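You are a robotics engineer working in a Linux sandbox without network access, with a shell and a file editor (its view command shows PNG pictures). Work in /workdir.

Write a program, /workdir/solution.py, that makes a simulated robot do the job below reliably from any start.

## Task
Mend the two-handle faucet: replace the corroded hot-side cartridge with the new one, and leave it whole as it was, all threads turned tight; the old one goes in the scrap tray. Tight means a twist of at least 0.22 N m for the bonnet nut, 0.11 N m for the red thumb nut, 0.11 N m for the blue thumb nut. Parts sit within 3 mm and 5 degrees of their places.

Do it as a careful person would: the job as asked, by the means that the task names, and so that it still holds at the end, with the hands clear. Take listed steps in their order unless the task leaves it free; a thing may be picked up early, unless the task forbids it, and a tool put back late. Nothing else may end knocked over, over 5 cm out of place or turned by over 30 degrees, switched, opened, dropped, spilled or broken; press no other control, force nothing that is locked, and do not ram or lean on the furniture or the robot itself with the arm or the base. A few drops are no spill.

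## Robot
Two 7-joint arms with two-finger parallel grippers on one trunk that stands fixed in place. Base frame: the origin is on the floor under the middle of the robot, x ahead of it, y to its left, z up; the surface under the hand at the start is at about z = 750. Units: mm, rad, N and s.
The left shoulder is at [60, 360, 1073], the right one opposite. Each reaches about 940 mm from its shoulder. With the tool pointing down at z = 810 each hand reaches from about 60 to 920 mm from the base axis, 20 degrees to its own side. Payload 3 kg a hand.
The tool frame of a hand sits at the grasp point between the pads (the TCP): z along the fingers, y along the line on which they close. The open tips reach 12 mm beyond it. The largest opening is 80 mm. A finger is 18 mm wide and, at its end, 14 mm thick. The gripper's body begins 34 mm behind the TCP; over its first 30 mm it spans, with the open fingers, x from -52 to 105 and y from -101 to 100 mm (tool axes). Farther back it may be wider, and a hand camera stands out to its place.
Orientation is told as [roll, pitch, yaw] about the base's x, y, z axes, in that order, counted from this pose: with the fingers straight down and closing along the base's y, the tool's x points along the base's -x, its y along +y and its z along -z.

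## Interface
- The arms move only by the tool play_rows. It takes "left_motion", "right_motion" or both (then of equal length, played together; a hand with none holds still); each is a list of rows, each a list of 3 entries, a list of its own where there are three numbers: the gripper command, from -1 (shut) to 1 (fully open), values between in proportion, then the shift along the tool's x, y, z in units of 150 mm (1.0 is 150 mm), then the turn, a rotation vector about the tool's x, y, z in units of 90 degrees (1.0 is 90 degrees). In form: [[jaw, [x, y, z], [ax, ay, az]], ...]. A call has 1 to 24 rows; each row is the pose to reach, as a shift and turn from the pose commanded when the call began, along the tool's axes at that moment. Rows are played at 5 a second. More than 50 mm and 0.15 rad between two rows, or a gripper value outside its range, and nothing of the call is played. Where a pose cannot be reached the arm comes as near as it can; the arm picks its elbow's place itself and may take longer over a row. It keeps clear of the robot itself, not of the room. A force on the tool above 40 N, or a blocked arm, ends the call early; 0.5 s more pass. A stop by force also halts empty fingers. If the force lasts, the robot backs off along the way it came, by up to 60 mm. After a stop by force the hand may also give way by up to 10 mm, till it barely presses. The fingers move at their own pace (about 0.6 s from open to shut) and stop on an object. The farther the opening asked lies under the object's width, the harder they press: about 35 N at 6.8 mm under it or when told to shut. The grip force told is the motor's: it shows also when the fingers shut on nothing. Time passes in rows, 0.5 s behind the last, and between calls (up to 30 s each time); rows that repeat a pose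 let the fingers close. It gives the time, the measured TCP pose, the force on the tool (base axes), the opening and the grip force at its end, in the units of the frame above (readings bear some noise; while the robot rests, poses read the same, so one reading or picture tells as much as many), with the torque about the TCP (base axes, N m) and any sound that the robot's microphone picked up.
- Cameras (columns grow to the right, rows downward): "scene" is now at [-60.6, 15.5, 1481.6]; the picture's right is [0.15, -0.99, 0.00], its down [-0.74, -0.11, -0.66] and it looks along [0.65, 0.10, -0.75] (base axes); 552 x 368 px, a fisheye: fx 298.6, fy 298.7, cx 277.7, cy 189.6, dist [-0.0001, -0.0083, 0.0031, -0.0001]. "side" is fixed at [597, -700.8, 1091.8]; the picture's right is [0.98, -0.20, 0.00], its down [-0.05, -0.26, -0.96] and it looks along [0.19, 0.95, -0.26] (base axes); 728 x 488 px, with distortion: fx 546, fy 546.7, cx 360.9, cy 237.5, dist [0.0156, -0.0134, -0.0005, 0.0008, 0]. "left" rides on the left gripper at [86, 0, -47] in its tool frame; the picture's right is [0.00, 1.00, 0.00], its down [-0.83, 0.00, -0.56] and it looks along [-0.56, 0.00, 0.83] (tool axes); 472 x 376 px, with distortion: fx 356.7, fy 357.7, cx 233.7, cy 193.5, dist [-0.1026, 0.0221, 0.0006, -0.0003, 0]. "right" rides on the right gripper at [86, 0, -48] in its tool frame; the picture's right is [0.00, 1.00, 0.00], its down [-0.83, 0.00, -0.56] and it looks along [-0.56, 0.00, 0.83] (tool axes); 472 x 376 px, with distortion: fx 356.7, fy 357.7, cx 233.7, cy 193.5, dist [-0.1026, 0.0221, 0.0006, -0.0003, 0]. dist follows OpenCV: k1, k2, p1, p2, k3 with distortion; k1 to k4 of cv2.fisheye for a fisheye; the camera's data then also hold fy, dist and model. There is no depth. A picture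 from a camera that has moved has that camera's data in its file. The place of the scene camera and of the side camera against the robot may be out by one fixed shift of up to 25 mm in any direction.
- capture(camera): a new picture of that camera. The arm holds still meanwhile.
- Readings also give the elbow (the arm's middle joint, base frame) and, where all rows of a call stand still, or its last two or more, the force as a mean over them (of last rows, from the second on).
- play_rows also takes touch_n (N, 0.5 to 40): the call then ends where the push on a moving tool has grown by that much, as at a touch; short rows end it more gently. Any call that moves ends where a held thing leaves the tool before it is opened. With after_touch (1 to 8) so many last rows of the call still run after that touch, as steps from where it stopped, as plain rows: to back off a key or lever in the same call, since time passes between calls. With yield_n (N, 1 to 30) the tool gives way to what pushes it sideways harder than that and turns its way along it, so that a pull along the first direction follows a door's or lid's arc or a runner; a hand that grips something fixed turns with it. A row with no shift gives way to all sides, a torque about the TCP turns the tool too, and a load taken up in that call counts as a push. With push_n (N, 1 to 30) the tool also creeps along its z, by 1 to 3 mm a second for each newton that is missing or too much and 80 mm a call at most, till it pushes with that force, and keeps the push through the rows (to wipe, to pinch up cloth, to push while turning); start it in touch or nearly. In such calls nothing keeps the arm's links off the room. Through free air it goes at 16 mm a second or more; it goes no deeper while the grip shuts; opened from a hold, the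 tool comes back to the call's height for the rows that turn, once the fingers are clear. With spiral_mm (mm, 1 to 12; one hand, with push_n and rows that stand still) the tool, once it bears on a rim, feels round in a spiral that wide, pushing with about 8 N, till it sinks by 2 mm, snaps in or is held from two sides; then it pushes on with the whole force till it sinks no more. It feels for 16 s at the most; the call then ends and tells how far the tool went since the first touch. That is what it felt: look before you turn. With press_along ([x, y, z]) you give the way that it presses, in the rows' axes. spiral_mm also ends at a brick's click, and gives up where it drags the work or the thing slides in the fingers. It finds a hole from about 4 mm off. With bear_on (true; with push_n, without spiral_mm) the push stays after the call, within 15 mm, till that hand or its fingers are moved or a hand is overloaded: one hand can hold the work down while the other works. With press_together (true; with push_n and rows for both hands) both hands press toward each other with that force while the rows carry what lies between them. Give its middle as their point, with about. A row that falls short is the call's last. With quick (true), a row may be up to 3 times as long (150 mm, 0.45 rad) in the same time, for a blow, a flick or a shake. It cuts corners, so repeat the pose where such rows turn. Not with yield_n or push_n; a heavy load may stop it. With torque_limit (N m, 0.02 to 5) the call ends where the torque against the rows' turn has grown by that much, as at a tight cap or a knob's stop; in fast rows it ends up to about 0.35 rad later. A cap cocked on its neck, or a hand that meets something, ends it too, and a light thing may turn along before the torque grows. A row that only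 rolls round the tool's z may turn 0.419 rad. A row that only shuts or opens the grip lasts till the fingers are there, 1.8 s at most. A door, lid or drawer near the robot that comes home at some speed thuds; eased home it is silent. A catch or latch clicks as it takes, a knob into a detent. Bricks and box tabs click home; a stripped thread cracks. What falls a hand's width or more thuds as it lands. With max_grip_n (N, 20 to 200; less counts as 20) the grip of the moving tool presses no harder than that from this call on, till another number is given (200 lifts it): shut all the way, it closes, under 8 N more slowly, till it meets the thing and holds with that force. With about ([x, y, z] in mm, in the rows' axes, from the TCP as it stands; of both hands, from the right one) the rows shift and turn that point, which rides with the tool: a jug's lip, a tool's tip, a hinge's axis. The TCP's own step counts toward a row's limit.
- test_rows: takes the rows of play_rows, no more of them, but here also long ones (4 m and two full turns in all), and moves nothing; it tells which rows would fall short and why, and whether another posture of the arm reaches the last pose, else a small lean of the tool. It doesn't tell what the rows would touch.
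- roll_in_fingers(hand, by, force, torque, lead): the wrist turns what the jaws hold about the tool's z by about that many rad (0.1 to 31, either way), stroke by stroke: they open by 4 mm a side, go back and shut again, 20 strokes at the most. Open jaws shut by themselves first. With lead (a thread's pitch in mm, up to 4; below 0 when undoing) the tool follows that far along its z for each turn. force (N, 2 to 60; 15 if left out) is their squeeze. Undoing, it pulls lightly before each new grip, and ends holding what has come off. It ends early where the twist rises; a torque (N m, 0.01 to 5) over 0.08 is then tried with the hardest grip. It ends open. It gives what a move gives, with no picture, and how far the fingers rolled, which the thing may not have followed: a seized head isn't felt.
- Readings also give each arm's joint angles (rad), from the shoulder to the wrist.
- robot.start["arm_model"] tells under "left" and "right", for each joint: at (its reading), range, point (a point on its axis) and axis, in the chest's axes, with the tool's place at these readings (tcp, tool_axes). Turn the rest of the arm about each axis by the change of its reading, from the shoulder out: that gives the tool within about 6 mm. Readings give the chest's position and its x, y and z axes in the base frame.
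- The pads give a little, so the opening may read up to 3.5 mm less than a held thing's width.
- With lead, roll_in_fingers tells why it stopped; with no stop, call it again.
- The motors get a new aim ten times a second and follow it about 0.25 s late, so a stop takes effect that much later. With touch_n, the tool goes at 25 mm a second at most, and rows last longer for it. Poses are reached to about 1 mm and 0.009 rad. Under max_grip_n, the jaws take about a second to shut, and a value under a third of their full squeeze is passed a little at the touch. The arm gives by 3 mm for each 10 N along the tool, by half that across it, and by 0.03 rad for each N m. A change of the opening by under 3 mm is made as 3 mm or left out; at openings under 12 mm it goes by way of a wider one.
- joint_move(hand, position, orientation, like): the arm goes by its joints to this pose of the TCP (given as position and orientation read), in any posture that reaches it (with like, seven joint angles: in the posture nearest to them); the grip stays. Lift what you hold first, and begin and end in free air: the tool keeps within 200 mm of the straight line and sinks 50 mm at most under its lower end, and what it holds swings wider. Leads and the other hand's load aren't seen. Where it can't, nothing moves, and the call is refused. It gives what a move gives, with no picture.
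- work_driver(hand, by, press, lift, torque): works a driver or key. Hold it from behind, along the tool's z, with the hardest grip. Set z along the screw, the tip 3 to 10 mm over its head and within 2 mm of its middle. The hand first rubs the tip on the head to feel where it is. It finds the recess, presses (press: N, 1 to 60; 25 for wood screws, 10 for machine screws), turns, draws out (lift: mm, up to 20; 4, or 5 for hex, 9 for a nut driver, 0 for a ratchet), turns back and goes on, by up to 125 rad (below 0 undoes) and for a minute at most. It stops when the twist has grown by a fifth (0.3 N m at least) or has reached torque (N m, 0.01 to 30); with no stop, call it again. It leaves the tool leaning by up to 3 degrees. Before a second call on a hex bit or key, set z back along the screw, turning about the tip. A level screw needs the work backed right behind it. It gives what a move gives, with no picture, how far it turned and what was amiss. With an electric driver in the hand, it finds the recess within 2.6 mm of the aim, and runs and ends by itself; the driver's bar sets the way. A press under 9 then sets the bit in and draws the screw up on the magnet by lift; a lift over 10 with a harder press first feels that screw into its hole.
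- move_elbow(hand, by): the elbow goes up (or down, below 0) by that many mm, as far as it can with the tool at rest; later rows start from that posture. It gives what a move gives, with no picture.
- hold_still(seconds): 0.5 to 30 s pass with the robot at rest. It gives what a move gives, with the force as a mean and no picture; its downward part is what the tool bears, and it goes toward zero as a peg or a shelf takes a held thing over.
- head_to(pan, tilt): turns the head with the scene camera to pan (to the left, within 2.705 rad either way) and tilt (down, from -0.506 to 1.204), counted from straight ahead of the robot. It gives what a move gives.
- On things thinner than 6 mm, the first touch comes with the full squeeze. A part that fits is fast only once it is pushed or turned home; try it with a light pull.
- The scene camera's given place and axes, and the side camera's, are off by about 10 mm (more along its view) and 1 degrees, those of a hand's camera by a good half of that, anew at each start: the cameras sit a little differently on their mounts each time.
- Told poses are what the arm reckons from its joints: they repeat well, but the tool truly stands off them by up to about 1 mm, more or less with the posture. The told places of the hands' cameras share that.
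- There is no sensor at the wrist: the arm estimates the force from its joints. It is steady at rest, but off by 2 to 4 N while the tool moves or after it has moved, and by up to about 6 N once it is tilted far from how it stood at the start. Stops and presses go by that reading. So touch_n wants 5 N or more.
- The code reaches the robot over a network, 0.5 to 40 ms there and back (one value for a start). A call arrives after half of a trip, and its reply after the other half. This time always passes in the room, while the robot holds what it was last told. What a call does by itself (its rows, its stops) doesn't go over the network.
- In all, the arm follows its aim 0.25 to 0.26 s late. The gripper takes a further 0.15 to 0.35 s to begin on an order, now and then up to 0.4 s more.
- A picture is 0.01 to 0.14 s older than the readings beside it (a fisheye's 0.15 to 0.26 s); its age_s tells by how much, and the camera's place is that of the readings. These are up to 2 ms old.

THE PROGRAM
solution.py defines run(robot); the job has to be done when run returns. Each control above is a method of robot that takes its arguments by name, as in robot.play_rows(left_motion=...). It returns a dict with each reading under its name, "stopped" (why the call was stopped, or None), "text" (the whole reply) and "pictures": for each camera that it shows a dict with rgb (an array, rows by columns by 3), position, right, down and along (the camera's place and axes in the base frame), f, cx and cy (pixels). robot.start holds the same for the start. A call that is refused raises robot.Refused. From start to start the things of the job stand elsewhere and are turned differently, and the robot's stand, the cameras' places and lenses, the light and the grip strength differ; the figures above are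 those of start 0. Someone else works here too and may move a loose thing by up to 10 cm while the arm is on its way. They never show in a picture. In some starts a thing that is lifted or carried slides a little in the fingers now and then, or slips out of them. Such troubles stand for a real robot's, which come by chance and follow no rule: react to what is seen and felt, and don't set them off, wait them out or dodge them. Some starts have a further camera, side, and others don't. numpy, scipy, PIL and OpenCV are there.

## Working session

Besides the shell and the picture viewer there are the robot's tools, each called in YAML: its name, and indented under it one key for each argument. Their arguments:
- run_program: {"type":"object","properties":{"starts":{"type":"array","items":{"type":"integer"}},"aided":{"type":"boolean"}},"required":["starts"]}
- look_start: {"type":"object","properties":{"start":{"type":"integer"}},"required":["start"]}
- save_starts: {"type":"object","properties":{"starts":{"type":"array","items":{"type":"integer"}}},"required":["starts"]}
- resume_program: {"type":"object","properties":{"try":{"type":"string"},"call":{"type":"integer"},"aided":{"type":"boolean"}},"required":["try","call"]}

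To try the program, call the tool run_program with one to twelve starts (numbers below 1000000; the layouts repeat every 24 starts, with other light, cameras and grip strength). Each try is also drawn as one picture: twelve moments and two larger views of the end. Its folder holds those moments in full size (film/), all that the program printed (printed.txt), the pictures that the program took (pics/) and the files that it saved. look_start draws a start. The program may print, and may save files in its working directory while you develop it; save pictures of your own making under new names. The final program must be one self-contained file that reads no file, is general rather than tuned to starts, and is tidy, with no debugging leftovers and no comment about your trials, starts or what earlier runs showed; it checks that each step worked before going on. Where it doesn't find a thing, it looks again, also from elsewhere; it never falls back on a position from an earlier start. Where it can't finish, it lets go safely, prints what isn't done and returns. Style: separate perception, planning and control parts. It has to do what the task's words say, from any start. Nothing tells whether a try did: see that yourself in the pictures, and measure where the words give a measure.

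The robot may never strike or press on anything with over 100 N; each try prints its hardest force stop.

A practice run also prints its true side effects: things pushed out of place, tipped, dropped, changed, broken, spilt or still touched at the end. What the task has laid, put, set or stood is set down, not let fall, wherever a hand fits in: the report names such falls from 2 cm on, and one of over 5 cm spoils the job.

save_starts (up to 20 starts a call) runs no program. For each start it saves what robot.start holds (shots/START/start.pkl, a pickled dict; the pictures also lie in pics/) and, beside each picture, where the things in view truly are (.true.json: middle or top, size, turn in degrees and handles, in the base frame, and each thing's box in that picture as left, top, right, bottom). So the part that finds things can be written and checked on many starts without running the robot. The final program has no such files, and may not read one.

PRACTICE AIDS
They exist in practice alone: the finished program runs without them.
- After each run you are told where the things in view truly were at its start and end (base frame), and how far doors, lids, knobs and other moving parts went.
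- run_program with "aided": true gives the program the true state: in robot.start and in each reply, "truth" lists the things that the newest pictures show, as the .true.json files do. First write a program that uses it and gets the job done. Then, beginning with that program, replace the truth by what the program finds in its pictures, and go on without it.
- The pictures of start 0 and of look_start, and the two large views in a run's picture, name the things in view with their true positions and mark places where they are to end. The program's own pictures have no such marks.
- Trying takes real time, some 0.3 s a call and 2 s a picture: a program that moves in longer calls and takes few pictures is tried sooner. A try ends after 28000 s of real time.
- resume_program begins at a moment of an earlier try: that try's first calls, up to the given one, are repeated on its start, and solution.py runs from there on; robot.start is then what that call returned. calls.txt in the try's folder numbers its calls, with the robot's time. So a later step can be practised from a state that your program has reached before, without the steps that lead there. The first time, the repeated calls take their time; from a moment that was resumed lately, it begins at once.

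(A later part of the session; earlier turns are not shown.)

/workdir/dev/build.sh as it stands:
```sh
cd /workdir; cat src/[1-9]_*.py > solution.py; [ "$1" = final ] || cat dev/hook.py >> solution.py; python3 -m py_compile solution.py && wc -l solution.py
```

run_program:
  starts: [72,76,82,84,85,86]
  aided: true

```text
start 72: the program ran to its end; ended at 158 s after 115 calls; force stops 0; side effects: none; picture: runs/038_start72/film.png
truly, at the start (base frame, mm): two-handle faucet middle [730.0, 60.0, 816.0], turned -90.0 degrees; new cartridge middle [773.0, 296.0, 790.0], turned -3.0 degrees; trim cover middle [773.0, 162.0, 818.0], turned -90.0 degrees; faucet handle middle [773.0, 162.0, 852.0], turned -90.0 degrees; trim cover middle [773.0, -42.0, 818.0], turned -90.0 degrees; faucet handle middle [773.0, -42.0, 852.0], turned -90.0 degrees; red thumb nut middle [773.0, 162.0, 874.0], turned -90.0 degrees; blue thumb nut middle [773.0, -42.0, 874.0], turned -90.0 degrees; scrap tray inside top [740.0, -180.0, 754.0], turned -90.0 degrees; spares dish middle [773.0, 296.0, 757.0], turned -93.0 degrees; scrap tray middle [740.0, -180.0, 761.0], turned -90.0 degrees
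truly, at the end (base frame, mm): two-handle faucet middle [730.0, 60.0, 816.0], turned -90.0 degrees; new cartridge middle [773.0, 296.0, 790.0], turned -3.0 degrees; trim cover middle [772.0, 162.0, 818.0], turned -90.0 degrees; faucet handle middle [771.0, 162.0, 852.0], turned -90.0 degrees; trim cover middle [773.0, -41.0, 818.0], turned -90.0 degrees; faucet handle middle [773.0, -41.0, 852.0], turned -90.0 degrees; red thumb nut middle [638.0, 200.0, 758.0], turned 106.0 degrees; blue thumb nut middle [773.0, -41.0, 874.0], turned -90.0 degrees; corroded hot-side cartridge middle [772.0, 162.0, 838.0], turned -90.0 degrees; scrap tray inside top [740.0, -180.0, 754.0], turned -90.0 degrees
truly, parts that move: brown carton back bottom flap turns from 90 (shut) to 0 (open) degrees: 0 at the start, 0 to 0 on the way, 0 at the end; brown carton front bottom flap turns from 90 (shut) to 0 (open) degrees: 0 at the start, 0 to 0 on the way, 0 at the end; brown carton left bottom flap turns from 90 (shut) to 0 (open) degrees: 0 at the start, 0 to 0 on the way, 0 at the end

start 76: the program ran to its end; ended at 169 s after 124 calls; force stops 0; side effects: none; picture: runs/038_start76/film.png
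truly, at the start (base frame, mm): two-handle faucet middle [730.0, 60.0, 816.0], turned -90.0 degrees; new cartridge middle [760.0, 301.0, 790.0], turned -31.0 degrees; trim cover middle [773.0, 162.0, 818.0], turned -90.0 degrees; faucet handle middle [773.0, 162.0, 852.0], turned -90.0 degrees; trim cover middle [773.0, -42.0, 818.0], turned -90.0 degrees; faucet handle middle [773.0, -42.0, 852.0], turned -90.0 degrees; red thumb nut middle [773.0, 162.0, 874.0], turned -90.0 degrees; blue thumb nut middle [773.0, -42.0, 874.0], turned -90.0 degrees; scrap tray inside top [740.0, -180.0, 754.0], turned -90.0 degrees; scrap tray middle [740.0, -180.0, 761.0], turned -90.0 degrees
truly, at the end (base frame, mm): two-handle faucet middle [730.0, 60.0, 816.0], turned -90.0 degrees; new cartridge middle [760.0, 301.0, 790.0], turned -31.0 degrees; trim cover middle [773.0, 162.0, 818.0], turned -90.0 degrees; faucet handle middle [773.0, 162.0, 852.0], turned -89.0 degrees; trim cover middle [773.0, -42.0, 818.0], turned -90.0 degrees; faucet handle middle [773.0, -42.0, 852.0], turned -90.0 degrees; red thumb nut middle [638.0, 198.0, 758.0], turned 106.0 degrees; blue thumb nut middle [773.0, -42.0, 874.0], turned -90.0 degrees; corroded hot-side cartridge middle [773.0, 162.0, 838.0], turned -90.0 degrees; scrap tray inside top [740.0, -180.0, 754.0], turned -90.0 degrees
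truly, parts that move: brown carton back bottom flap turns from 90 (shut) to 0 (open) degrees: 0 at the start, 0 to 0 on the way, 0 at the end; brown carton front bottom flap turns from 90 (shut) to 0 (open) degrees: 0 at the start, 0 to 0 on the way, 0 at the end; brown carton left bottom flap turns from 90 (shut) to 0 (open) degrees: 0 at the start, 0 to 0 on the way, 0 at the end

start 82: the program ran to its end; ended at 157 s after 117 calls; force stops 0; side effects: none; picture: runs/038_start82/film.png
truly, at the start (base frame, mm): two-handle faucet middle [730.0, 60.0, 816.0], turned -90.0 degrees; new cartridge middle [772.0, 308.0, 790.0], turned 28.0 degrees; trim cover middle [773.0, 162.0, 818.0], turned -90.0 degrees; faucet handle middle [773.0, 162.0, 852.0], turned -90.0 degrees; trim cover middle [773.0, -42.0, 818.0], turned -90.0 degrees; faucet handle middle [773.0, -42.0, 852.0], turned -90.0 degrees; red thumb nut middle [773.0, 162.0, 874.0], turned -90.0 degrees; blue thumb nut middle [773.0, -42.0, 874.0], turned -90.0 degrees; scrap tray inside top [740.0, -180.0, 754.0], turned -90.0 degrees; spares dish middle [772.0, 308.0, 757.0], turned -62.0 degrees; scrap tray middle [740.0, -180.0, 761.0], turned -90.0 degrees
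truly, at the end (base frame, mm): two-handle faucet middle [730.0, 60.0, 816.0], turned -90.0 degrees; new cartridge middle [772.0, 308.0, 790.0], turned 28.0 degrees; trim cover middle [773.0, 161.0, 818.0], turned -90.0 degrees; faucet handle middle [773.0, 162.0, 852.0], turned -90.0 degrees; trim cover middle [773.0, -42.0, 818.0], turned -90.0 degrees; faucet handle middle [773.0, -42.0, 852.0], turned -90.0 degrees; red thumb nut middle [638.0, 198.0, 758.0], turned 105.0 degrees; blue thumb nut middle [773.0, -42.0, 874.0], turned -90.0 degrees; corroded hot-side cartridge middle [773.0, 161.0, 838.0], turned -90.0 degrees; scrap tray inside top [740.0, -180.0, 754.0], turned -90.0 degrees
truly, parts that move: brown carton back bottom flap turns from 90 (shut) to 0 (open) degrees: 0 at the start, 0 to 0 on the way, 0 at the end; brown carton front bottom flap turns from 90 (shut) to 0 (open) degrees: 0 at the start, 0 to 0 on the way, 0 at the end; brown carton left bottom flap turns from 90 (shut) to 0 (open) degrees: 0 at the start, 0 to 0 on the way, 0 at the end

start 84: the program ran to its end; ended at 160 s after 115 calls; force stops 0; side effects: none; picture: runs/038_start84/film.png
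truly, at the start (base frame, mm): two-handle faucet middle [730.0, 60.0, 816.0], turned -90.0 degrees; new cartridge middle [750.0, 297.0, 790.0], turned -9.0 degrees; trim cover middle [773.0, 162.0, 818.0], turned -90.0 degrees; faucet handle middle [773.0, 162.0, 852.0], turned -90.0 degrees; trim cover middle [773.0, -42.0, 818.0], turned -90.0 degrees; faucet handle middle [773.0, -42.0, 852.0], turned -90.0 degrees; red thumb nut middle [773.0, 162.0, 874.0], turned -90.0 degrees; blue thumb nut middle [773.0, -42.0, 874.0], turned -90.0 degrees; scrap tray inside top [740.0, -180.0, 754.0], turned -90.0 degrees; spares dish middle [750.0, 297.0, 757.0], turned -99.0 degrees
truly, at the end (base frame, mm): two-handle faucet middle [730.0, 60.0, 816.0], turned -90.0 degrees; new cartridge middle [750.0, 297.0, 790.0], turned -9.0 degrees; trim cover middle [773.0, 162.0, 818.0], turned -90.0 degrees; faucet handle middle [773.0, 162.0, 852.0], turned -90.0 degrees; trim cover middle [773.0, -42.0, 818.0], turned -90.0 degrees; faucet handle middle [773.0, -42.0, 852.0], turned -90.0 degrees; red thumb nut middle [639.0, 199.0, 758.0], turned 105.0 degrees; blue thumb nut middle [773.0, -42.0, 874.0], turned -90.0 degrees; corroded hot-side cartridge middle [773.0, 162.0, 838.0], turned -90.0 degrees; scrap tray inside top [740.0, -180.0, 754.0], turned -90.0 degrees
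truly, parts that move: brown carton back bottom flap turns from 90 (shut) to 0 (open) degrees: 0 at the start, 0 to 0 on the way, 0 at the end; brown carton front bottom flap turns from 90 (shut) to 0 (open) degrees: 0 at the start, 0 to 0 on the way, 0 at the end; brown carton left bottom flap turns from 90 (shut) to 0 (open) degrees: 0 at the start, 0 to 0 on the way, 0 at the end

start 85: the program ran to its end; ended at 158 s after 115 calls; force stops 0; side effects: none; picture: runs/038_start85/film.png
truly, at the start (base frame, mm): two-handle faucet middle [730.0, 60.0, 816.0], turned -90.0 degrees; new cartridge middle [764.0, 313.0, 790.0], turned 19.0 degrees; trim cover middle [773.0, 162.0, 818.0], turned -90.0 degrees; faucet handle middle [773.0, 162.0, 852.0], turned -90.0 degrees; trim cover middle [773.0, -42.0, 818.0], turned -90.0 degrees; faucet handle middle [773.0, -42.0, 852.0], turned -90.0 degrees; red thumb nut middle [773.0, 162.0, 874.0], turned -90.0 degrees; blue thumb nut middle [773.0, -42.0, 874.0], turned -90.0 degrees; scrap tray inside top [740.0, -180.0, 754.0], turned -90.0 degrees; scrap tray middle [740.0, -180.0, 761.0], turned -90.0 degrees; spares dish middle [764.0, 313.0, 757.0], turned -71.0 degrees
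truly, at the end (base frame, mm): two-handle faucet middle [730.0, 60.0, 816.0], turned -90.0 degrees; new cartridge middle [764.0, 313.0, 790.0], turned 19.0 degrees; trim cover middle [773.0, 162.0, 818.0], turned -90.0 degrees; faucet handle middle [773.0, 162.0, 852.0], turned -90.0 degrees; trim cover middle [773.0, -42.0, 818.0], turned -90.0 degrees; faucet handle middle [773.0, -42.0, 852.0], turned -90.0 degrees; red thumb nut middle [637.0, 197.0, 758.0], turned 107.0 degrees; blue thumb nut middle [773.0, -42.0, 874.0], turned -90.0 degrees; corroded hot-side cartridge middle [773.0, 162.0, 838.0], turned -90.0 degrees; scrap tray inside top [740.0, -180.0, 754.0], turned -90.0 degrees
truly, parts that move: brown carton back bottom flap turns from 90 (shut) to 0 (open) degrees: 0 at the start, 0 to 0 on the way, 0 at the end; brown carton front bottom flap turns from 90 (shut) to 0 (open) degrees: 0 at the start, 0 to 0 on the way, 0 at the end; brown carton left bottom flap turns from 90 (shut) to 0 (open) degrees: 0 at the start, 0 to 0 on the way, 0 at the end

start 86: the program ran to its end; ended at 224 s after 150 calls; force stops 0; side effects: none; picture: runs/038_start86/film.png
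truly, at the start (base frame, mm): two-handle faucet middle [730.0, 60.0, 816.0], turned -90.0 degrees; new cartridge middle [750.0, 315.0, 790.0], turned 4.0 degrees; trim cover middle [773.0, 162.0, 818.0], turned -90.0 degrees; faucet handle middle [773.0, 162.0, 852.0], turned -90.0 degrees; trim cover middle [773.0, -42.0, 818.0], turned -90.0 degrees; faucet handle middle [773.0, -42.0, 852.0], turned -90.0 degrees; red thumb nut middle [773.0, 162.0, 874.0], turned -90.0 degrees; blue thumb nut middle [773.0, -42.0, 874.0], turned -90.0 degrees; scrap tray inside top [740.0, -180.0, 754.0], turned -90.0 degrees; scrap tray middle [740.0, -180.0, 761.0], turned -90.0 degrees; spares dish middle [750.0, 315.0, 757.0], turned -86.0 degrees
truly, at the end (base frame, mm): two-handle faucet middle [730.0, 60.0, 816.0], turned -90.0 degrees; new cartridge middle [750.0, 315.0, 790.0], turned 4.0 degrees; trim cover middle [773.0, 162.0, 818.0], turned -90.0 degrees; faucet handle middle [772.0, 162.0, 852.0], turned -88.0 degrees; trim cover middle [773.0, -42.0, 818.0], turned -90.0 degrees; faucet handle middle [773.0, -42.0, 852.0], turned -90.0 degrees; red thumb nut middle [637.0, 199.0, 758.0], turned 105.0 degrees; blue thumb nut middle [773.0, -42.0, 874.0], turned -90.0 degrees; corroded hot-side cartridge middle [773.0, 162.0, 838.0], turned -90.0 degrees; scrap tray inside top [740.0, -180.0, 754.0], turned -90.0 degrees
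truly, parts that move: brown carton back bottom flap turns from 90 (shut) to 0 (open) degrees: 0 at the start, 0 to 0 on the way, 0 at the end; brown carton front bottom flap turns from 90 (shut) to 0 (open) degrees: 0 at the start, 0 to 0 on the way, 0 at the end; brown carton left bottom flap turns from 90 (shut) to 0 (open) degrees: 0 at the start, 0 to 0 on the way, 0 at the end
```

```bash
cd /workdir && bash dev/build.sh final; for s in 72 76 82 84 85 86; do echo "== $s"; sed -n '/STEP fit the handle/,$p' runs/038_start$s/printed.txt | grep -h "close_on\|insert\|spiral\|find_turn\|While\|  X \|Trace\|Error" | cut -c1-150; done
```

```text
1699 solution.py
== 72
 137.2 #101    close_on L G(handle,P[637.  270.2 750.4]y30t0,w43/58) -> None pt=[637.  270.1 750.4] e=[-0.4 -0.3 -0.2] gap=43.7 F=[-0.1  0.5 -0.2] off
 147.7 #105    insert L handle 29.97 -> None pt=[771.5 161.  839.2] e=[ 0.4 -0.  -0. ] gap=43.7 F=[0.  1.  0.7] off=[-0.5  0.  20.8]
 153.2 #113    find_turn L handle -> -90.30 
== 76
 147.7 #110    close_on L G(handle,P[639.2 269.5 749.9]y-30t0,w43/58) -> None pt=[639.3 269.7 749.9] e=[-0.8  0.7 -0.5] gap=43.7 F=[-1.   0.1  0.6] of
 158.6 #114    insert L handle -29.89 -> None pt=[773.6 161.1 838.5] e=[ 0.4  0.  -0. ] gap=43.7 F=[ 1.2 -0.7  0.5] off=[-1.   0.  20.5]
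 164.3 #122    find_turn L handle -> -90.00 
== 82
 136.2 #103    close_on L G(handle,P[638.  267.4 750.3]y45t0,w43/58) -> None pt=[637.9 267.5 750.3] e=[-0.3 -0.1  0.4] gap=42.4 F=[ 0.2 -1.8  0.2] off
 146.8 #107    insert L handle 44.98 -> None pt=[773.  160.7 839.3] e=[0.4 0.3 0. ] gap=42.4 F=[ 0.7 -0.7 -0.6] off=[-0.3  0.  21.4]
 152.7 #115    find_turn L handle -> -89.25 
== 84
 139.1 #101    close_on L G(handle,P[639.2 268.1 750.1]y-45t0,w43/58) -> None pt=[639.5 268.4 750.1] e=[0.3 0.3 0.4] gap=42.6 F=[0.  0.2 0.4] off=[ 0.
 149.8 #105    insert L handle -45.23 -> None pt=[773.  161.  838.9] e=[ 0.   0.2 -0. ] gap=42.6 F=[-0.5  0.4  1.3] off=[ 0.   0.  21.4]
 155.6 #113    find_turn L handle -> -90.30 
== 85
 138.1 #101    close_on L G(handle,P[638.  270.3 749.9]y15t0,w43/58) -> None pt=[637.8 271.1 749.9] e=[ 0.2  0.9 -0.3] gap=42.4 F=[ 0.1  0.4 -0.2] off
 148.7 #105    insert L handle 15.47 -> None pt=[773.6 162.7 838.9] e=[0.  0.1 0. ] gap=42.4 F=[-0.5  1.4  1.1] off=[ 0.4  0.  20.7]
 153.8 #113    find_turn L handle -> -89.22 
== 86
 138.0 #101    close_on L G(handle,P[638.  269.5 749.8]y-15t0,w43/58) -> None pt=[638.1 270.  749.8] e=[ 0.1  0.5 -0.5] gap=42.4 F=[-1.1 -0.2  1. ] of
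 141.0 #103   X insert Trouble the handle has slipped out of the fingers
While trying to fit the handle: the handle has slipped out of the fingers.
 204.3 #136    close_on L G(handle,P[641.5 270.9 749.8]y-15t0,w43/58) -> None pt=[641.6 271.3 749.8] e=[ 0.   0.4 -0.4] gap=42.9 F=[ 0.6 -1.5  0.9] of
 214.8 #140    insert L handle -15.02 -> None pt=[772.2 161.7 838.6] e=[ 0.2  0.3 -0. ] gap=42.8 F=[ 0.9 -1.   1.2] off=[-0.1  0.  20.6]
 219.5 #148    find_turn L handle -> -87.72 
```

```bash
cd /workdir && bash dev/build.sh final && cp solution.py dev/final_039.py && diff dev/final_037.py solution.py; grep -c "hook\|_log\|truth" solution.py; awk 'length>120' solution.py | wc -l
```

```text
1699 solution.py
1562a1563,1564
>         if part is HANDLE:      # it is carried without a turn, as far as the spout leaves room for the camera
>             yaw = np.clip(self.arm.pose.yaw, yaw - 45, yaw + 45)
0
0
```

run_program:
  starts: [172,173,174,175,176,177,178,179,180,181,182,183]
  aided: false

```text
start 172: the program ran to its end; ended at 896 s after 653 calls; force stops 0; side effects: none; picture: runs/039_start172/film.png
truly, at the start (base frame, mm): two-handle faucet middle [730.0, 60.0, 816.0], turned -90.0 degrees; new cartridge middle [760.0, 301.0, 790.0], turned -31.0 degrees; trim cover middle [773.0, 162.0, 818.0], turned -90.0 degrees; faucet handle middle [773.0, 162.0, 852.0], turned -90.0 degrees; trim cover middle [773.0, -42.0, 818.0], turned -90.0 degrees; faucet handle middle [773.0, -42.0, 852.0], turned -90.0 degrees; red thumb nut middle [773.0, 162.0, 874.0], turned -90.0 degrees; blue thumb nut middle [773.0, -42.0, 874.0], turned -90.0 degrees; scrap tray inside top [740.0, -180.0, 754.0], turned -90.0 degrees; scrap tray middle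 [740.0, -180.0, 761.0], turned -90.0 degrees; spares dish middle [760.0, 301.0, 757.0], turned -121.0 degrees
truly, at the end (base frame, mm): two-handle faucet middle [731.0, 61.0, 816.0], turned -90.0 degrees; new cartridge middle [774.0, 162.0, 838.0], turned -31.0 degrees; trim cover middle [774.0, 162.0, 818.0], turned -121.0 degrees; faucet handle middle [773.0, 162.0, 852.0], turned -91.0 degrees; trim cover middle [774.0, -41.0, 818.0], turned -90.0 degrees; faucet handle middle [773.0, -41.0, 852.0], turned -90.0 degrees; red thumb nut middle [774.0, 162.0, 874.0], turned 152.0 degrees; blue thumb nut middle [773.0, -41.0, 874.0], turned -109.0 degrees; corroded hot-side cartridge middle [735.0, -182.0, 790.0], turned -90.0 degrees; scrap tray inside top [740.0, -180.0, 754.0], turned -90.0 degrees
truly, parts that move: brown carton back bottom flap turns from 90 (shut) to 0 (open) degrees: 0 at the start, 0 to 0 on the way, 0 at the end; brown carton front bottom flap turns from 90 (shut) to 0 (open) degrees: 0 at the start, 0 to 0 on the way, 0 at the end; brown carton left bottom flap turns from 90 (shut) to 0 (open) degrees: 0 at the start, 0 to 0 on the way, 0 at the end
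The faucet is mended and the old cartridge is in the scrap tray.

start 173: the program ran to its end; ended at 835 s after 632 calls; force stops 0; side effects: none; picture: runs/039_start173/film.png
truly, at the start (base frame, mm): two-handle faucet middle [730.0, 110.0, 816.0], turned -90.0 degrees; new cartridge middle [771.0, 354.0, 790.0], turned -15.0 degrees; trim cover middle [773.0, 212.0, 818.0], turned -90.0 degrees; faucet handle middle [773.0, 212.0, 852.0], turned -90.0 degrees; trim cover middle [773.0, 8.0, 818.0], turned -90.0 degrees; faucet handle middle [773.0, 8.0, 852.0], turned -90.0 degrees; red thumb nut middle [773.0, 212.0, 874.0], turned -90.0 degrees; blue thumb nut middle [773.0, 8.0, 874.0], turned -90.0 degrees; scrap tray inside top [740.0, -130.0, 754.0], turned -90.0 degrees; spares dish middle [771.0, 354.0, 757.0], turned -105.0 degrees; scrap tray middle [740.0, -130.0, 761.0], turned -90.0 degrees
truly, at the end (base frame, mm): two-handle faucet middle [728.0, 110.0, 816.0], turned -89.0 degrees; new cartridge middle [770.0, 212.0, 838.0], turned -14.0 degrees; trim cover middle [769.0, 212.0, 818.0], turned -90.0 degrees; faucet handle middle [769.0, 212.0, 852.0], turned -90.0 degrees; trim cover middle [772.0, 9.0, 818.0], turned -89.0 degrees; faucet handle middle [772.0, 9.0, 852.0], turned -90.0 degrees; red thumb nut middle [770.0, 212.0, 874.0], turned 155.0 degrees; blue thumb nut middle [772.0, 9.0, 874.0], turned -108.0 degrees; corroded hot-side cartridge middle [736.0, -130.0, 790.0], turned -90.0 degrees; scrap tray inside top [740.0, -130.0, 754.0], turned -90.0 degrees
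truly, parts that move: brown carton back bottom flap turns from 90 (shut) to 0 (open) degrees: 0 at the start, 0 to 0 on the way, 0 at the end; brown carton front bottom flap turns from 90 (shut) to 0 (open) degrees: 0 at the start, 0 to 0 on the way, 0 at the end; brown carton left bottom flap turns from 90 (shut) to 0 (open) degrees: 0 at the start, 0 to 0 on the way, 0 at the end
The faucet is mended and the old cartridge is in the scrap tray.

start 174: the program ran to its end; ended at 850 s after 634 calls; force stops 0; side effects: none; picture: runs/039_start174/film.png
truly, at the start (base frame, mm): two-handle faucet middle [730.0, 60.0, 816.0], turned -90.0 degrees; new cartridge middle [766.0, 306.0, 790.0], turned -3.0 degrees; trim cover middle [773.0, 162.0, 818.0], turned -90.0 degrees; faucet handle middle [773.0, 162.0, 852.0], turned -90.0 degrees; trim cover middle [773.0, -42.0, 818.0], turned -90.0 degrees; faucet handle middle [773.0, -42.0, 852.0], turned -90.0 degrees; red thumb nut middle [773.0, 162.0, 874.0], turned -90.0 degrees; blue thumb nut middle [773.0, -42.0, 874.0], turned -90.0 degrees; scrap tray inside top [740.0, -180.0, 754.0], turned -90.0 degrees; spares dish middle [766.0, 306.0, 757.0], turned -93.0 degrees; scrap tray middle [740.0, -180.0, 761.0], turned -90.0 degrees
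truly, at the end (base frame, mm): two-handle faucet middle [733.0, 62.0, 816.0], turned -91.0 degrees; new cartridge middle [778.0, 163.0, 838.0], turned -4.0 degrees; trim cover middle [779.0, 163.0, 818.0], turned -90.0 degrees; faucet handle middle [778.0, 164.0, 852.0], turned -91.0 degrees; trim cover middle [775.0, -39.0, 818.0], turned -91.0 degrees; faucet handle middle [774.0, -40.0, 852.0], turned -91.0 degrees; red thumb nut middle [777.0, 163.0, 874.0], turned 153.0 degrees; blue thumb nut middle [774.0, -40.0, 874.0], turned -112.0 degrees; corroded hot-side cartridge middle [735.0, -181.0, 790.0], turned -90.0 degrees; scrap tray inside top [740.0, -180.0, 754.0], turned -90.0 degrees
truly, parts that move: brown carton back bottom flap turns from 90 (shut) to 0 (open) degrees: 0 at the start, 0 to 0 on the way, 0 at the end; brown carton front bottom flap turns from 90 (shut) to 0 (open) degrees: 0 at the start, 0 to 0 on the way, 0 at the end; brown carton left bottom flap turns from 90 (shut) to 0 (open) degrees: 0 at the start, 0 to 0 on the way, 0 at the end
The faucet is mended and the old cartridge is in the scrap tray.

start 175: the program ran to its end; ended at 902 s after 665 calls; force stops 0; side effects: none; picture: runs/039_start175/film.png
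truly, at the start (base frame, mm): two-handle faucet middle [730.0, 60.0, 816.0], turned -90.0 degrees; new cartridge middle [760.0, 294.0, 790.0], turned 0.0 degrees; trim cover middle [773.0, 162.0, 818.0], turned -90.0 degrees; faucet handle middle [773.0, 162.0, 852.0], turned -90.0 degrees; trim cover middle [773.0, -42.0, 818.0], turned -90.0 degrees; faucet handle middle [773.0, -42.0, 852.0], turned -90.0 degrees; red thumb nut middle [773.0, 162.0, 874.0], turned -90.0 degrees; blue thumb nut middle [773.0, -42.0, 874.0], turned -90.0 degrees; scrap tray inside top [740.0, -180.0, 754.0], turned -90.0 degrees; scrap tray middle [740.0, -180.0, 761.0], turned -90.0 degrees; spares dish middle [760.0, 294.0, 757.0], turned -90.0 degrees
truly, at the end (base frame, mm): two-handle faucet middle [731.0, 61.0, 816.0], turned -90.0 degrees; new cartridge middle [775.0, 163.0, 838.0], turned 0.0 degrees; trim cover middle [775.0, 162.0, 818.0], turned -90.0 degrees; faucet handle middle [774.0, 163.0, 852.0], turned -90.0 degrees; trim cover middle [774.0, -41.0, 818.0], turned -91.0 degrees; faucet handle middle [773.0, -41.0, 852.0], turned -91.0 degrees; red thumb nut middle [774.0, 163.0, 874.0], turned -173.0 degrees; blue thumb nut middle [773.0, -41.0, 874.0], turned -103.0 degrees; corroded hot-side cartridge middle [738.0, -182.0, 790.0], turned -90.0 degrees; scrap tray inside top [740.0, -180.0, 754.0], turned -90.0 degrees
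truly, parts that move: brown carton back bottom flap turns from 90 (shut) to 0 (open) degrees: 0 at the start, 0 to 0 on the way, 0 at the end; brown carton front bottom flap turns from 90 (shut) to 0 (open) degrees: 0 at the start, 0 to 0 on the way, 0 at the end; brown carton left bottom flap turns from 90 (shut) to 0 (open) degrees: 0 at the start, 0 to 0 on the way, 0 at the end
While trying to fit the red thumb nut: the red thumb nut is no longer in its place.
The faucet is mended and the old cartridge is in the scrap tray.

start 176: the program ran to its end; ended at 895 s after 645 calls; force stops 0; side effects: none; picture: runs/039_start176/film.png
truly, at the start (base frame, mm): two-handle faucet middle [730.0, 10.0, 816.0], turned -90.0 degrees; new cartridge middle [752.0, 248.0, 790.0], turned 7.0 degrees; trim cover middle [773.0, 112.0, 818.0], turned -90.0 degrees; faucet handle middle [773.0, 112.0, 852.0], turned -90.0 degrees; trim cover middle [773.0, -92.0, 818.0], turned -90.0 degrees; faucet handle middle [773.0, -92.0, 852.0], turned -90.0 degrees; red thumb nut middle [773.0, 112.0, 874.0], turned -90.0 degrees; blue thumb nut middle [773.0, -92.0, 874.0], turned -90.0 degrees; scrap tray inside top [740.0, -230.0, 754.0], turned -90.0 degrees; scrap tray middle [740.0, -230.0, 761.0], turned -90.0 degrees; spares dish middle [752.0, 248.0, 757.0], turned -83.0 degrees
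truly, at the end (base frame, mm): two-handle faucet middle [731.0, 11.0, 816.0], turned -90.0 degrees; new cartridge middle [774.0, 113.0, 838.0], turned 7.0 degrees; trim cover middle [775.0, 113.0, 818.0], turned -90.0 degrees; faucet handle middle [774.0, 114.0, 852.0], turned -90.0 degrees; trim cover middle [773.0, -90.0, 818.0], turned -90.0 degrees; faucet handle middle [773.0, -90.0, 852.0], turned -90.0 degrees; red thumb nut middle [774.0, 113.0, 874.0], turned 153.0 degrees; blue thumb nut middle [773.0, -90.0, 874.0], turned -109.0 degrees; corroded hot-side cartridge middle [736.0, -232.0, 790.0], turned -90.0 degrees; scrap tray inside top [740.0, -230.0, 754.0], turned -90.0 degrees
truly, parts that move: brown carton back bottom flap turns from 90 (shut) to 0 (open) degrees: 0 at the start, 0 to 0 on the way, 0 at the end; brown carton front bottom flap turns from 90 (shut) to 0 (open) degrees: 0 at the start, 0 to 0 on the way, 0 at the end; brown carton left bottom flap turns from 90 (shut) to 0 (open) degrees: 0 at the start, 0 to 0 on the way, 0 at the end
The faucet is mended and the old cartridge is in the scrap tray.

start 177: the program ran to its end; ended at 897 s after 659 calls; force stops 0; side effects: none; picture: runs/039_start177/film.png
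truly, at the start (base frame, mm): two-handle faucet middle [730.0, 60.0, 816.0], turned -90.0 degrees; new cartridge middle [752.0, 284.0, 790.0], turned 0.0 degrees; trim cover middle [773.0, 162.0, 818.0], turned -90.0 degrees; faucet handle middle [773.0, 162.0, 852.0], turned -90.0 degrees; trim cover middle [773.0, -42.0, 818.0], turned -90.0 degrees; faucet handle middle [773.0, -42.0, 852.0], turned -90.0 degrees; red thumb nut middle [773.0, 162.0, 874.0], turned -90.0 degrees; blue thumb nut middle [773.0, -42.0, 874.0], turned -90.0 degrees; scrap tray inside top [740.0, -180.0, 754.0], turned -90.0 degrees; spares dish middle [752.0, 284.0, 757.0], turned -90.0 degrees
truly, at the end (base frame, mm): two-handle faucet middle [730.0, 61.0, 816.0], turned -90.0 degrees; new cartridge middle [773.0, 163.0, 838.0], turned 0.0 degrees; trim cover middle [774.0, 162.0, 818.0], turned -90.0 degrees; faucet handle middle [773.0, 163.0, 852.0], turned -91.0 degrees; trim cover middle [773.0, -40.0, 818.0], turned -90.0 degrees; faucet handle middle [773.0, -41.0, 852.0], turned -90.0 degrees; red thumb nut middle [773.0, 163.0, 874.0], turned 156.0 degrees; blue thumb nut middle [773.0, -41.0, 874.0], turned -108.0 degrees; corroded hot-side cartridge middle [735.0, -182.0, 790.0], turned -90.0 degrees; scrap tray inside top [740.0, -180.0, 754.0], turned -90.0 degrees
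truly, parts that move: brown carton back bottom flap turns from 90 (shut) to 0 (open) degrees: 0 at the start, 0 to 0 on the way, 0 at the end; brown carton front bottom flap turns from 90 (shut) to 0 (open) degrees: 0 at the start, 0 to 0 on the way, 0 at the end; brown carton left bottom flap turns from 90 (shut) to 0 (open) degrees: 0 at the start, 0 to 0 on the way, 0 at the end
While trying to fit the handle: the handle is no longer in its place.
The faucet is mended and the old cartridge is in the scrap tray.

start 178: the program ran to its end; ended at 862 s after 636 calls; force stops 0; side effects: none; picture: runs/039_start178/film.png
truly, at the start (base frame, mm): two-handle faucet middle [730.0, 60.0, 816.0], turned -90.0 degrees; new cartridge middle [772.0, 308.0, 790.0], turned 28.0 degrees; trim cover middle [773.0, 162.0, 818.0], turned -90.0 degrees; faucet handle middle [773.0, 162.0, 852.0], turned -90.0 degrees; trim cover middle [773.0, -42.0, 818.0], turned -90.0 degrees; faucet handle middle [773.0, -42.0, 852.0], turned -90.0 degrees; red thumb nut middle [773.0, 162.0, 874.0], turned -90.0 degrees; blue thumb nut middle [773.0, -42.0, 874.0], turned -90.0 degrees; scrap tray inside top [740.0, -180.0, 754.0], turned -90.0 degrees; scrap tray middle [740.0, -180.0, 761.0], turned -90.0 degrees; spares dish middle [772.0, 308.0, 757.0], turned -62.0 degrees
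truly, at the end (base frame, mm): two-handle faucet middle [731.0, 61.0, 816.0], turned -91.0 degrees; new cartridge middle [776.0, 162.0, 838.0], turned 28.0 degrees; trim cover middle [776.0, 163.0, 818.0], turned -90.0 degrees; faucet handle middle [776.0, 162.0, 852.0], turned -90.0 degrees; trim cover middle [773.0, -41.0, 818.0], turned -91.0 degrees; faucet handle middle [773.0, -41.0, 852.0], turned -91.0 degrees; red thumb nut middle [775.0, 162.0, 874.0], turned 154.0 degrees; blue thumb nut middle [773.0, -41.0, 874.0], turned -111.0 degrees; corroded hot-side cartridge middle [735.0, -180.0, 790.0], turned -91.0 degrees; scrap tray inside top [740.0, -180.0, 754.0], turned -90.0 degrees
truly, parts that move: brown carton back bottom flap turns from 90 (shut) to 0 (open) degrees: 0 at the start, 0 to 0 on the way, 0 at the end; brown carton front bottom flap turns from 90 (shut) to 0 (open) degrees: 0 at the start, 0 to 0 on the way, 0 at the end; brown carton left bottom flap turns from 90 (shut) to 0 (open) degrees: 0 at the start, 0 to 0 on the way, 0 at the end
The faucet is mended and the old cartridge is in the scrap tray.

start 179: the program ran to its end; ended at 943 s after 700 calls; force stops 0; side effects: none; picture: runs/039_start179/film.png
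truly, at the start (base frame, mm): two-handle faucet middle [730.0, 160.0, 816.0], turned -90.0 degrees; new cartridge middle [758.0, 413.0, 790.0], turned -32.0 degrees; trim cover middle [773.0, 262.0, 818.0], turned -90.0 degrees; faucet handle middle [773.0, 262.0, 852.0], turned -90.0 degrees; trim cover middle [773.0, 58.0, 818.0], turned -90.0 degrees; faucet handle middle [773.0, 58.0, 852.0], turned -90.0 degrees; red thumb nut middle [773.0, 262.0, 874.0], turned -90.0 degrees; blue thumb nut middle [773.0, 58.0, 874.0], turned -90.0 degrees; scrap tray inside top [740.0, -80.0, 754.0], turned -90.0 degrees; scrap tray middle [740.0, -80.0, 761.0], turned -90.0 degrees
truly, at the end (base frame, mm): two-handle faucet middle [728.0, 160.0, 816.0], turned -89.0 degrees; new cartridge middle [770.0, 263.0, 838.0], turned -32.0 degrees; trim cover middle [769.0, 262.0, 818.0], turned -90.0 degrees; faucet handle middle [769.0, 263.0, 852.0], turned -90.0 degrees; trim cover middle [772.0, 59.0, 818.0], turned -89.0 degrees; faucet handle middle [772.0, 59.0, 852.0], turned -90.0 degrees; red thumb nut middle [769.0, 263.0, 874.0], turned 159.0 degrees; blue thumb nut middle [772.0, 59.0, 874.0], turned -108.0 degrees; corroded hot-side cartridge middle [735.0, -81.0, 790.0], turned -89.0 degrees; scrap tray inside top [740.0, -80.0, 754.0], turned -90.0 degrees
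truly, parts that move: brown carton back bottom flap turns from 90 (shut) to 0 (open) degrees: 0 at the start, 0 to 0 on the way, 0 at the end; brown carton front bottom flap turns from 90 (shut) to 0 (open) degrees: 0 at the start, 0 to 0 on the way, 0 at the end; brown carton left bottom flap turns from 90 (shut) to 0 (open) degrees: 0 at the start, 0 to 0 on the way, 0 at the end
While trying to take off the handle: the handle has slipped out of the fingers.
While trying to fit the handle: the handle has slipped out of the fingers.
The faucet is mended and the old cartridge is in the scrap tray.

start 180: the program ran to its end; ended at 842 s after 630 calls; force stops 0; side effects: none; picture: runs/039_start180/film.png
truly, at the start (base frame, mm): two-handle faucet middle [730.0, 60.0, 816.0], turned -90.0 degrees; new cartridge middle [750.0, 297.0, 790.0], turned -9.0 degrees; trim cover middle [773.0, 162.0, 818.0], turned -90.0 degrees; faucet handle middle [773.0, 162.0, 852.0], turned -90.0 degrees; trim cover middle [773.0, -42.0, 818.0], turned -90.0 degrees; faucet handle middle [773.0, -42.0, 852.0], turned -90.0 degrees; red thumb nut middle [773.0, 162.0, 874.0], turned -90.0 degrees; blue thumb nut middle [773.0, -42.0, 874.0], turned -90.0 degrees; scrap tray inside top [740.0, -180.0, 754.0], turned -90.0 degrees; scrap tray middle [740.0, -180.0, 761.0], turned -90.0 degrees; spares dish middle [750.0, 297.0, 757.0], turned -99.0 degrees
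truly, at the end (base frame, mm): two-handle faucet middle [728.0, 60.0, 816.0], turned -89.0 degrees; new cartridge middle [770.0, 162.0, 838.0], turned -9.0 degrees; trim cover middle [769.0, 162.0, 818.0], turned -90.0 degrees; faucet handle middle [769.0, 161.0, 852.0], turned -90.0 degrees; trim cover middle [772.0, -41.0, 818.0], turned -89.0 degrees; faucet handle middle [772.0, -41.0, 852.0], turned -90.0 degrees; red thumb nut middle [770.0, 162.0, 874.0], turned 150.0 degrees; blue thumb nut middle [772.0, -41.0, 874.0], turned -109.0 degrees; corroded hot-side cartridge middle [734.0, -180.0, 790.0], turned -90.0 degrees; scrap tray inside top [740.0, -180.0, 754.0], turned -90.0 degrees
truly, parts that move: brown carton back bottom flap turns from 90 (shut) to 0 (open) degrees: 0 at the start, 0 to 0 on the way, 0 at the end; brown carton front bottom flap turns from 90 (shut) to 0 (open) degrees: 0 at the start, 0 to 0 on the way, 0 at the end; brown carton left bottom flap turns from 90 (shut) to 0 (open) degrees: 0 at the start, 0 to 0 on the way, 0 at the end
The faucet is mended and the old cartridge is in the scrap tray.

start 181: the program ran to its end; ended at 831 s after 634 calls; force stops 0; side effects: none; picture: runs/039_start181/film.png
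truly, at the start (base frame, mm): two-handle faucet middle [730.0, 60.0, 816.0], turned -90.0 degrees; new cartridge middle [764.0, 313.0, 790.0], turned 19.0 degrees; trim cover middle [773.0, 162.0, 818.0], turned -90.0 degrees; faucet handle middle [773.0, 162.0, 852.0], turned -90.0 degrees; trim cover middle [773.0, -42.0, 818.0], turned -90.0 degrees; faucet handle middle [773.0, -42.0, 852.0], turned -90.0 degrees; red thumb nut middle [773.0, 162.0, 874.0], turned -90.0 degrees; blue thumb nut middle [773.0, -42.0, 874.0], turned -90.0 degrees; scrap tray inside top [740.0, -180.0, 754.0], turned -90.0 degrees; spares dish middle [764.0, 313.0, 757.0], turned -71.0 degrees; scrap tray middle [740.0, -180.0, 761.0], turned -90.0 degrees
truly, at the end (base frame, mm): two-handle faucet middle [729.0, 61.0, 816.0], turned -89.0 degrees; new cartridge middle [771.0, 163.0, 838.0], turned 19.0 degrees; trim cover middle [771.0, 163.0, 818.0], turned -89.0 degrees; faucet handle middle [770.0, 163.0, 852.0], turned -90.0 degrees; trim cover middle [773.0, -40.0, 818.0], turned -90.0 degrees; faucet handle middle [773.0, -40.0, 852.0], turned -90.0 degrees; red thumb nut middle [771.0, 163.0, 874.0], turned 152.0 degrees; blue thumb nut middle [773.0, -40.0, 874.0], turned -109.0 degrees; corroded hot-side cartridge middle [736.0, -180.0, 790.0], turned -90.0 degrees; scrap tray inside top [740.0, -180.0, 754.0], turned -90.0 degrees
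truly, parts that move: brown carton back bottom flap turns from 90 (shut) to 0 (open) degrees: 0 at the start, 0 to 0 on the way, 0 at the end; brown carton front bottom flap turns from 90 (shut) to 0 (open) degrees: 0 at the start, 0 to 0 on the way, 0 at the end; brown carton left bottom flap turns from 90 (shut) to 0 (open) degrees: 0 at the start, 0 to 0 on the way, 0 at the end
The faucet is mended and the old cartridge is in the scrap tray.

start 182: the program ran to its end; ended at 959 s after 705 calls; force stops 0; side effects: none; picture: runs/039_start182/film.png
truly, at the start (base frame, mm): two-handle faucet middle [730.0, 60.0, 816.0], turned -90.0 degrees; new cartridge middle [750.0, 315.0, 790.0], turned 4.0 degrees; trim cover middle [773.0, 162.0, 818.0], turned -90.0 degrees; faucet handle middle [773.0, 162.0, 852.0], turned -90.0 degrees; trim cover middle [773.0, -42.0, 818.0], turned -90.0 degrees; faucet handle middle [773.0, -42.0, 852.0], turned -90.0 degrees; red thumb nut middle [773.0, 162.0, 874.0], turned -90.0 degrees; blue thumb nut middle [773.0, -42.0, 874.0], turned -90.0 degrees; scrap tray inside top [740.0, -180.0, 754.0], turned -90.0 degrees; spares dish middle [750.0, 315.0, 757.0], turned -86.0 degrees; scrap tray middle [740.0, -180.0, 761.0], turned -90.0 degrees
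truly, at the end (base frame, mm): two-handle faucet middle [731.0, 61.0, 816.0], turned -90.0 degrees; new cartridge middle [773.0, 162.0, 838.0], turned 4.0 degrees; trim cover middle [773.0, 163.0, 818.0], turned -89.0 degrees; faucet handle middle [773.0, 162.0, 852.0], turned -90.0 degrees; trim cover middle [774.0, -40.0, 818.0], turned -90.0 degrees; faucet handle middle [773.0, -41.0, 852.0], turned -90.0 degrees; red thumb nut middle [773.0, 163.0, 874.0], turned 153.0 degrees; blue thumb nut middle [773.0, -41.0, 874.0], turned -112.0 degrees; corroded hot-side cartridge middle [734.0, -180.0, 790.0], turned -90.0 degrees; scrap tray inside top [740.0, -180.0, 754.0], turned -90.0 degrees
truly, parts that move: brown carton back bottom flap turns from 90 (shut) to 0 (open) degrees: 0 at the start, 0 to 0 on the way, 0 at the end; brown carton front bottom flap turns from 90 (shut) to 0 (open) degrees: 0 at the start, 0 to 0 on the way, 0 at the end; brown carton left bottom flap turns from 90 (shut) to 0 (open) degrees: 0 at the start, 0 to 0 on the way, 0 at the end
While trying to fit the bonnet nut: the bonnet nut has slipped out of the fingers.
While trying to fit the bonnet nut: the bonnet nut is no longer in its place.
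The faucet is mended and the old cartridge is in the scrap tray.

start 183: the program ran to its end; ended at 859 s after 631 calls; force stops 0; side effects: none; picture: runs/039_start183/film.png
truly, at the start (base frame, mm): two-handle faucet middle [730.0, 60.0, 816.0], turned -90.0 degrees; new cartridge middle [780.0, 313.0, 790.0], turned 13.0 degrees; trim cover middle [773.0, 162.0, 818.0], turned -90.0 degrees; faucet handle middle [773.0, 162.0, 852.0], turned -90.0 degrees; trim cover middle [773.0, -42.0, 818.0], turned -90.0 degrees; faucet handle middle [773.0, -42.0, 852.0], turned -90.0 degrees; red thumb nut middle [773.0, 162.0, 874.0], turned -90.0 degrees; blue thumb nut middle [773.0, -42.0, 874.0], turned -90.0 degrees; scrap tray inside top [740.0, -180.0, 754.0], turned -90.0 degrees; spares dish middle [780.0, 313.0, 757.0], turned -77.0 degrees; scrap tray middle [740.0, -180.0, 761.0], turned -90.0 degrees
truly, at the end (base frame, mm): two-handle faucet middle [730.0, 61.0, 816.0], turned -90.0 degrees; new cartridge middle [773.0, 162.0, 838.0], turned 13.0 degrees; trim cover middle [773.0, 161.0, 818.0], turned -90.0 degrees; faucet handle middle [773.0, 162.0, 852.0], turned -91.0 degrees; trim cover middle [773.0, -41.0, 818.0], turned -90.0 degrees; faucet handle middle [772.0, -41.0, 852.0], turned -90.0 degrees; red thumb nut middle [773.0, 162.0, 874.0], turned 155.0 degrees; blue thumb nut middle [772.0, -41.0, 874.0], turned -107.0 degrees; corroded hot-side cartridge middle [736.0, -182.0, 790.0], turned -91.0 degrees; scrap tray inside top [740.0, -180.0, 754.0], turned -90.0 degrees
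truly, parts that move: brown carton back bottom flap turns from 90 (shut) to 0 (open) degrees: 0 at the start, 0 to 0 on the way, 0 at the end; brown carton front bottom flap turns from 90 (shut) to 0 (open) degrees: 0 at the start, 0 to 0 on the way, 0 at the end; brown carton left bottom flap turns from 90 (shut) to 0 (open) degrees: 0 at the start, 0 to 0 on the way, 0 at the end
The faucet is mended and the old cartridge is in the scrap tray.
```

```bash
cd /workdir; cmp solution.py dev/final_039.py && echo same; wc -l solution.py; ls runs | tail -30
```

```text
same
1699 solution.py
037_start160
037_start161
037_start162
037_start163
037_start164
037_start165
037_start166
037_start167
037_start168
037_start169
037_start170
037_start171
038_start72
038_start76
038_start82
038_start84
038_start85
038_start86
039_start172
039_start173
039_start174
039_start175
039_start176
039_start177
039_start178
039_start179
039_start180
039_start181
039_start182
039_start183
```

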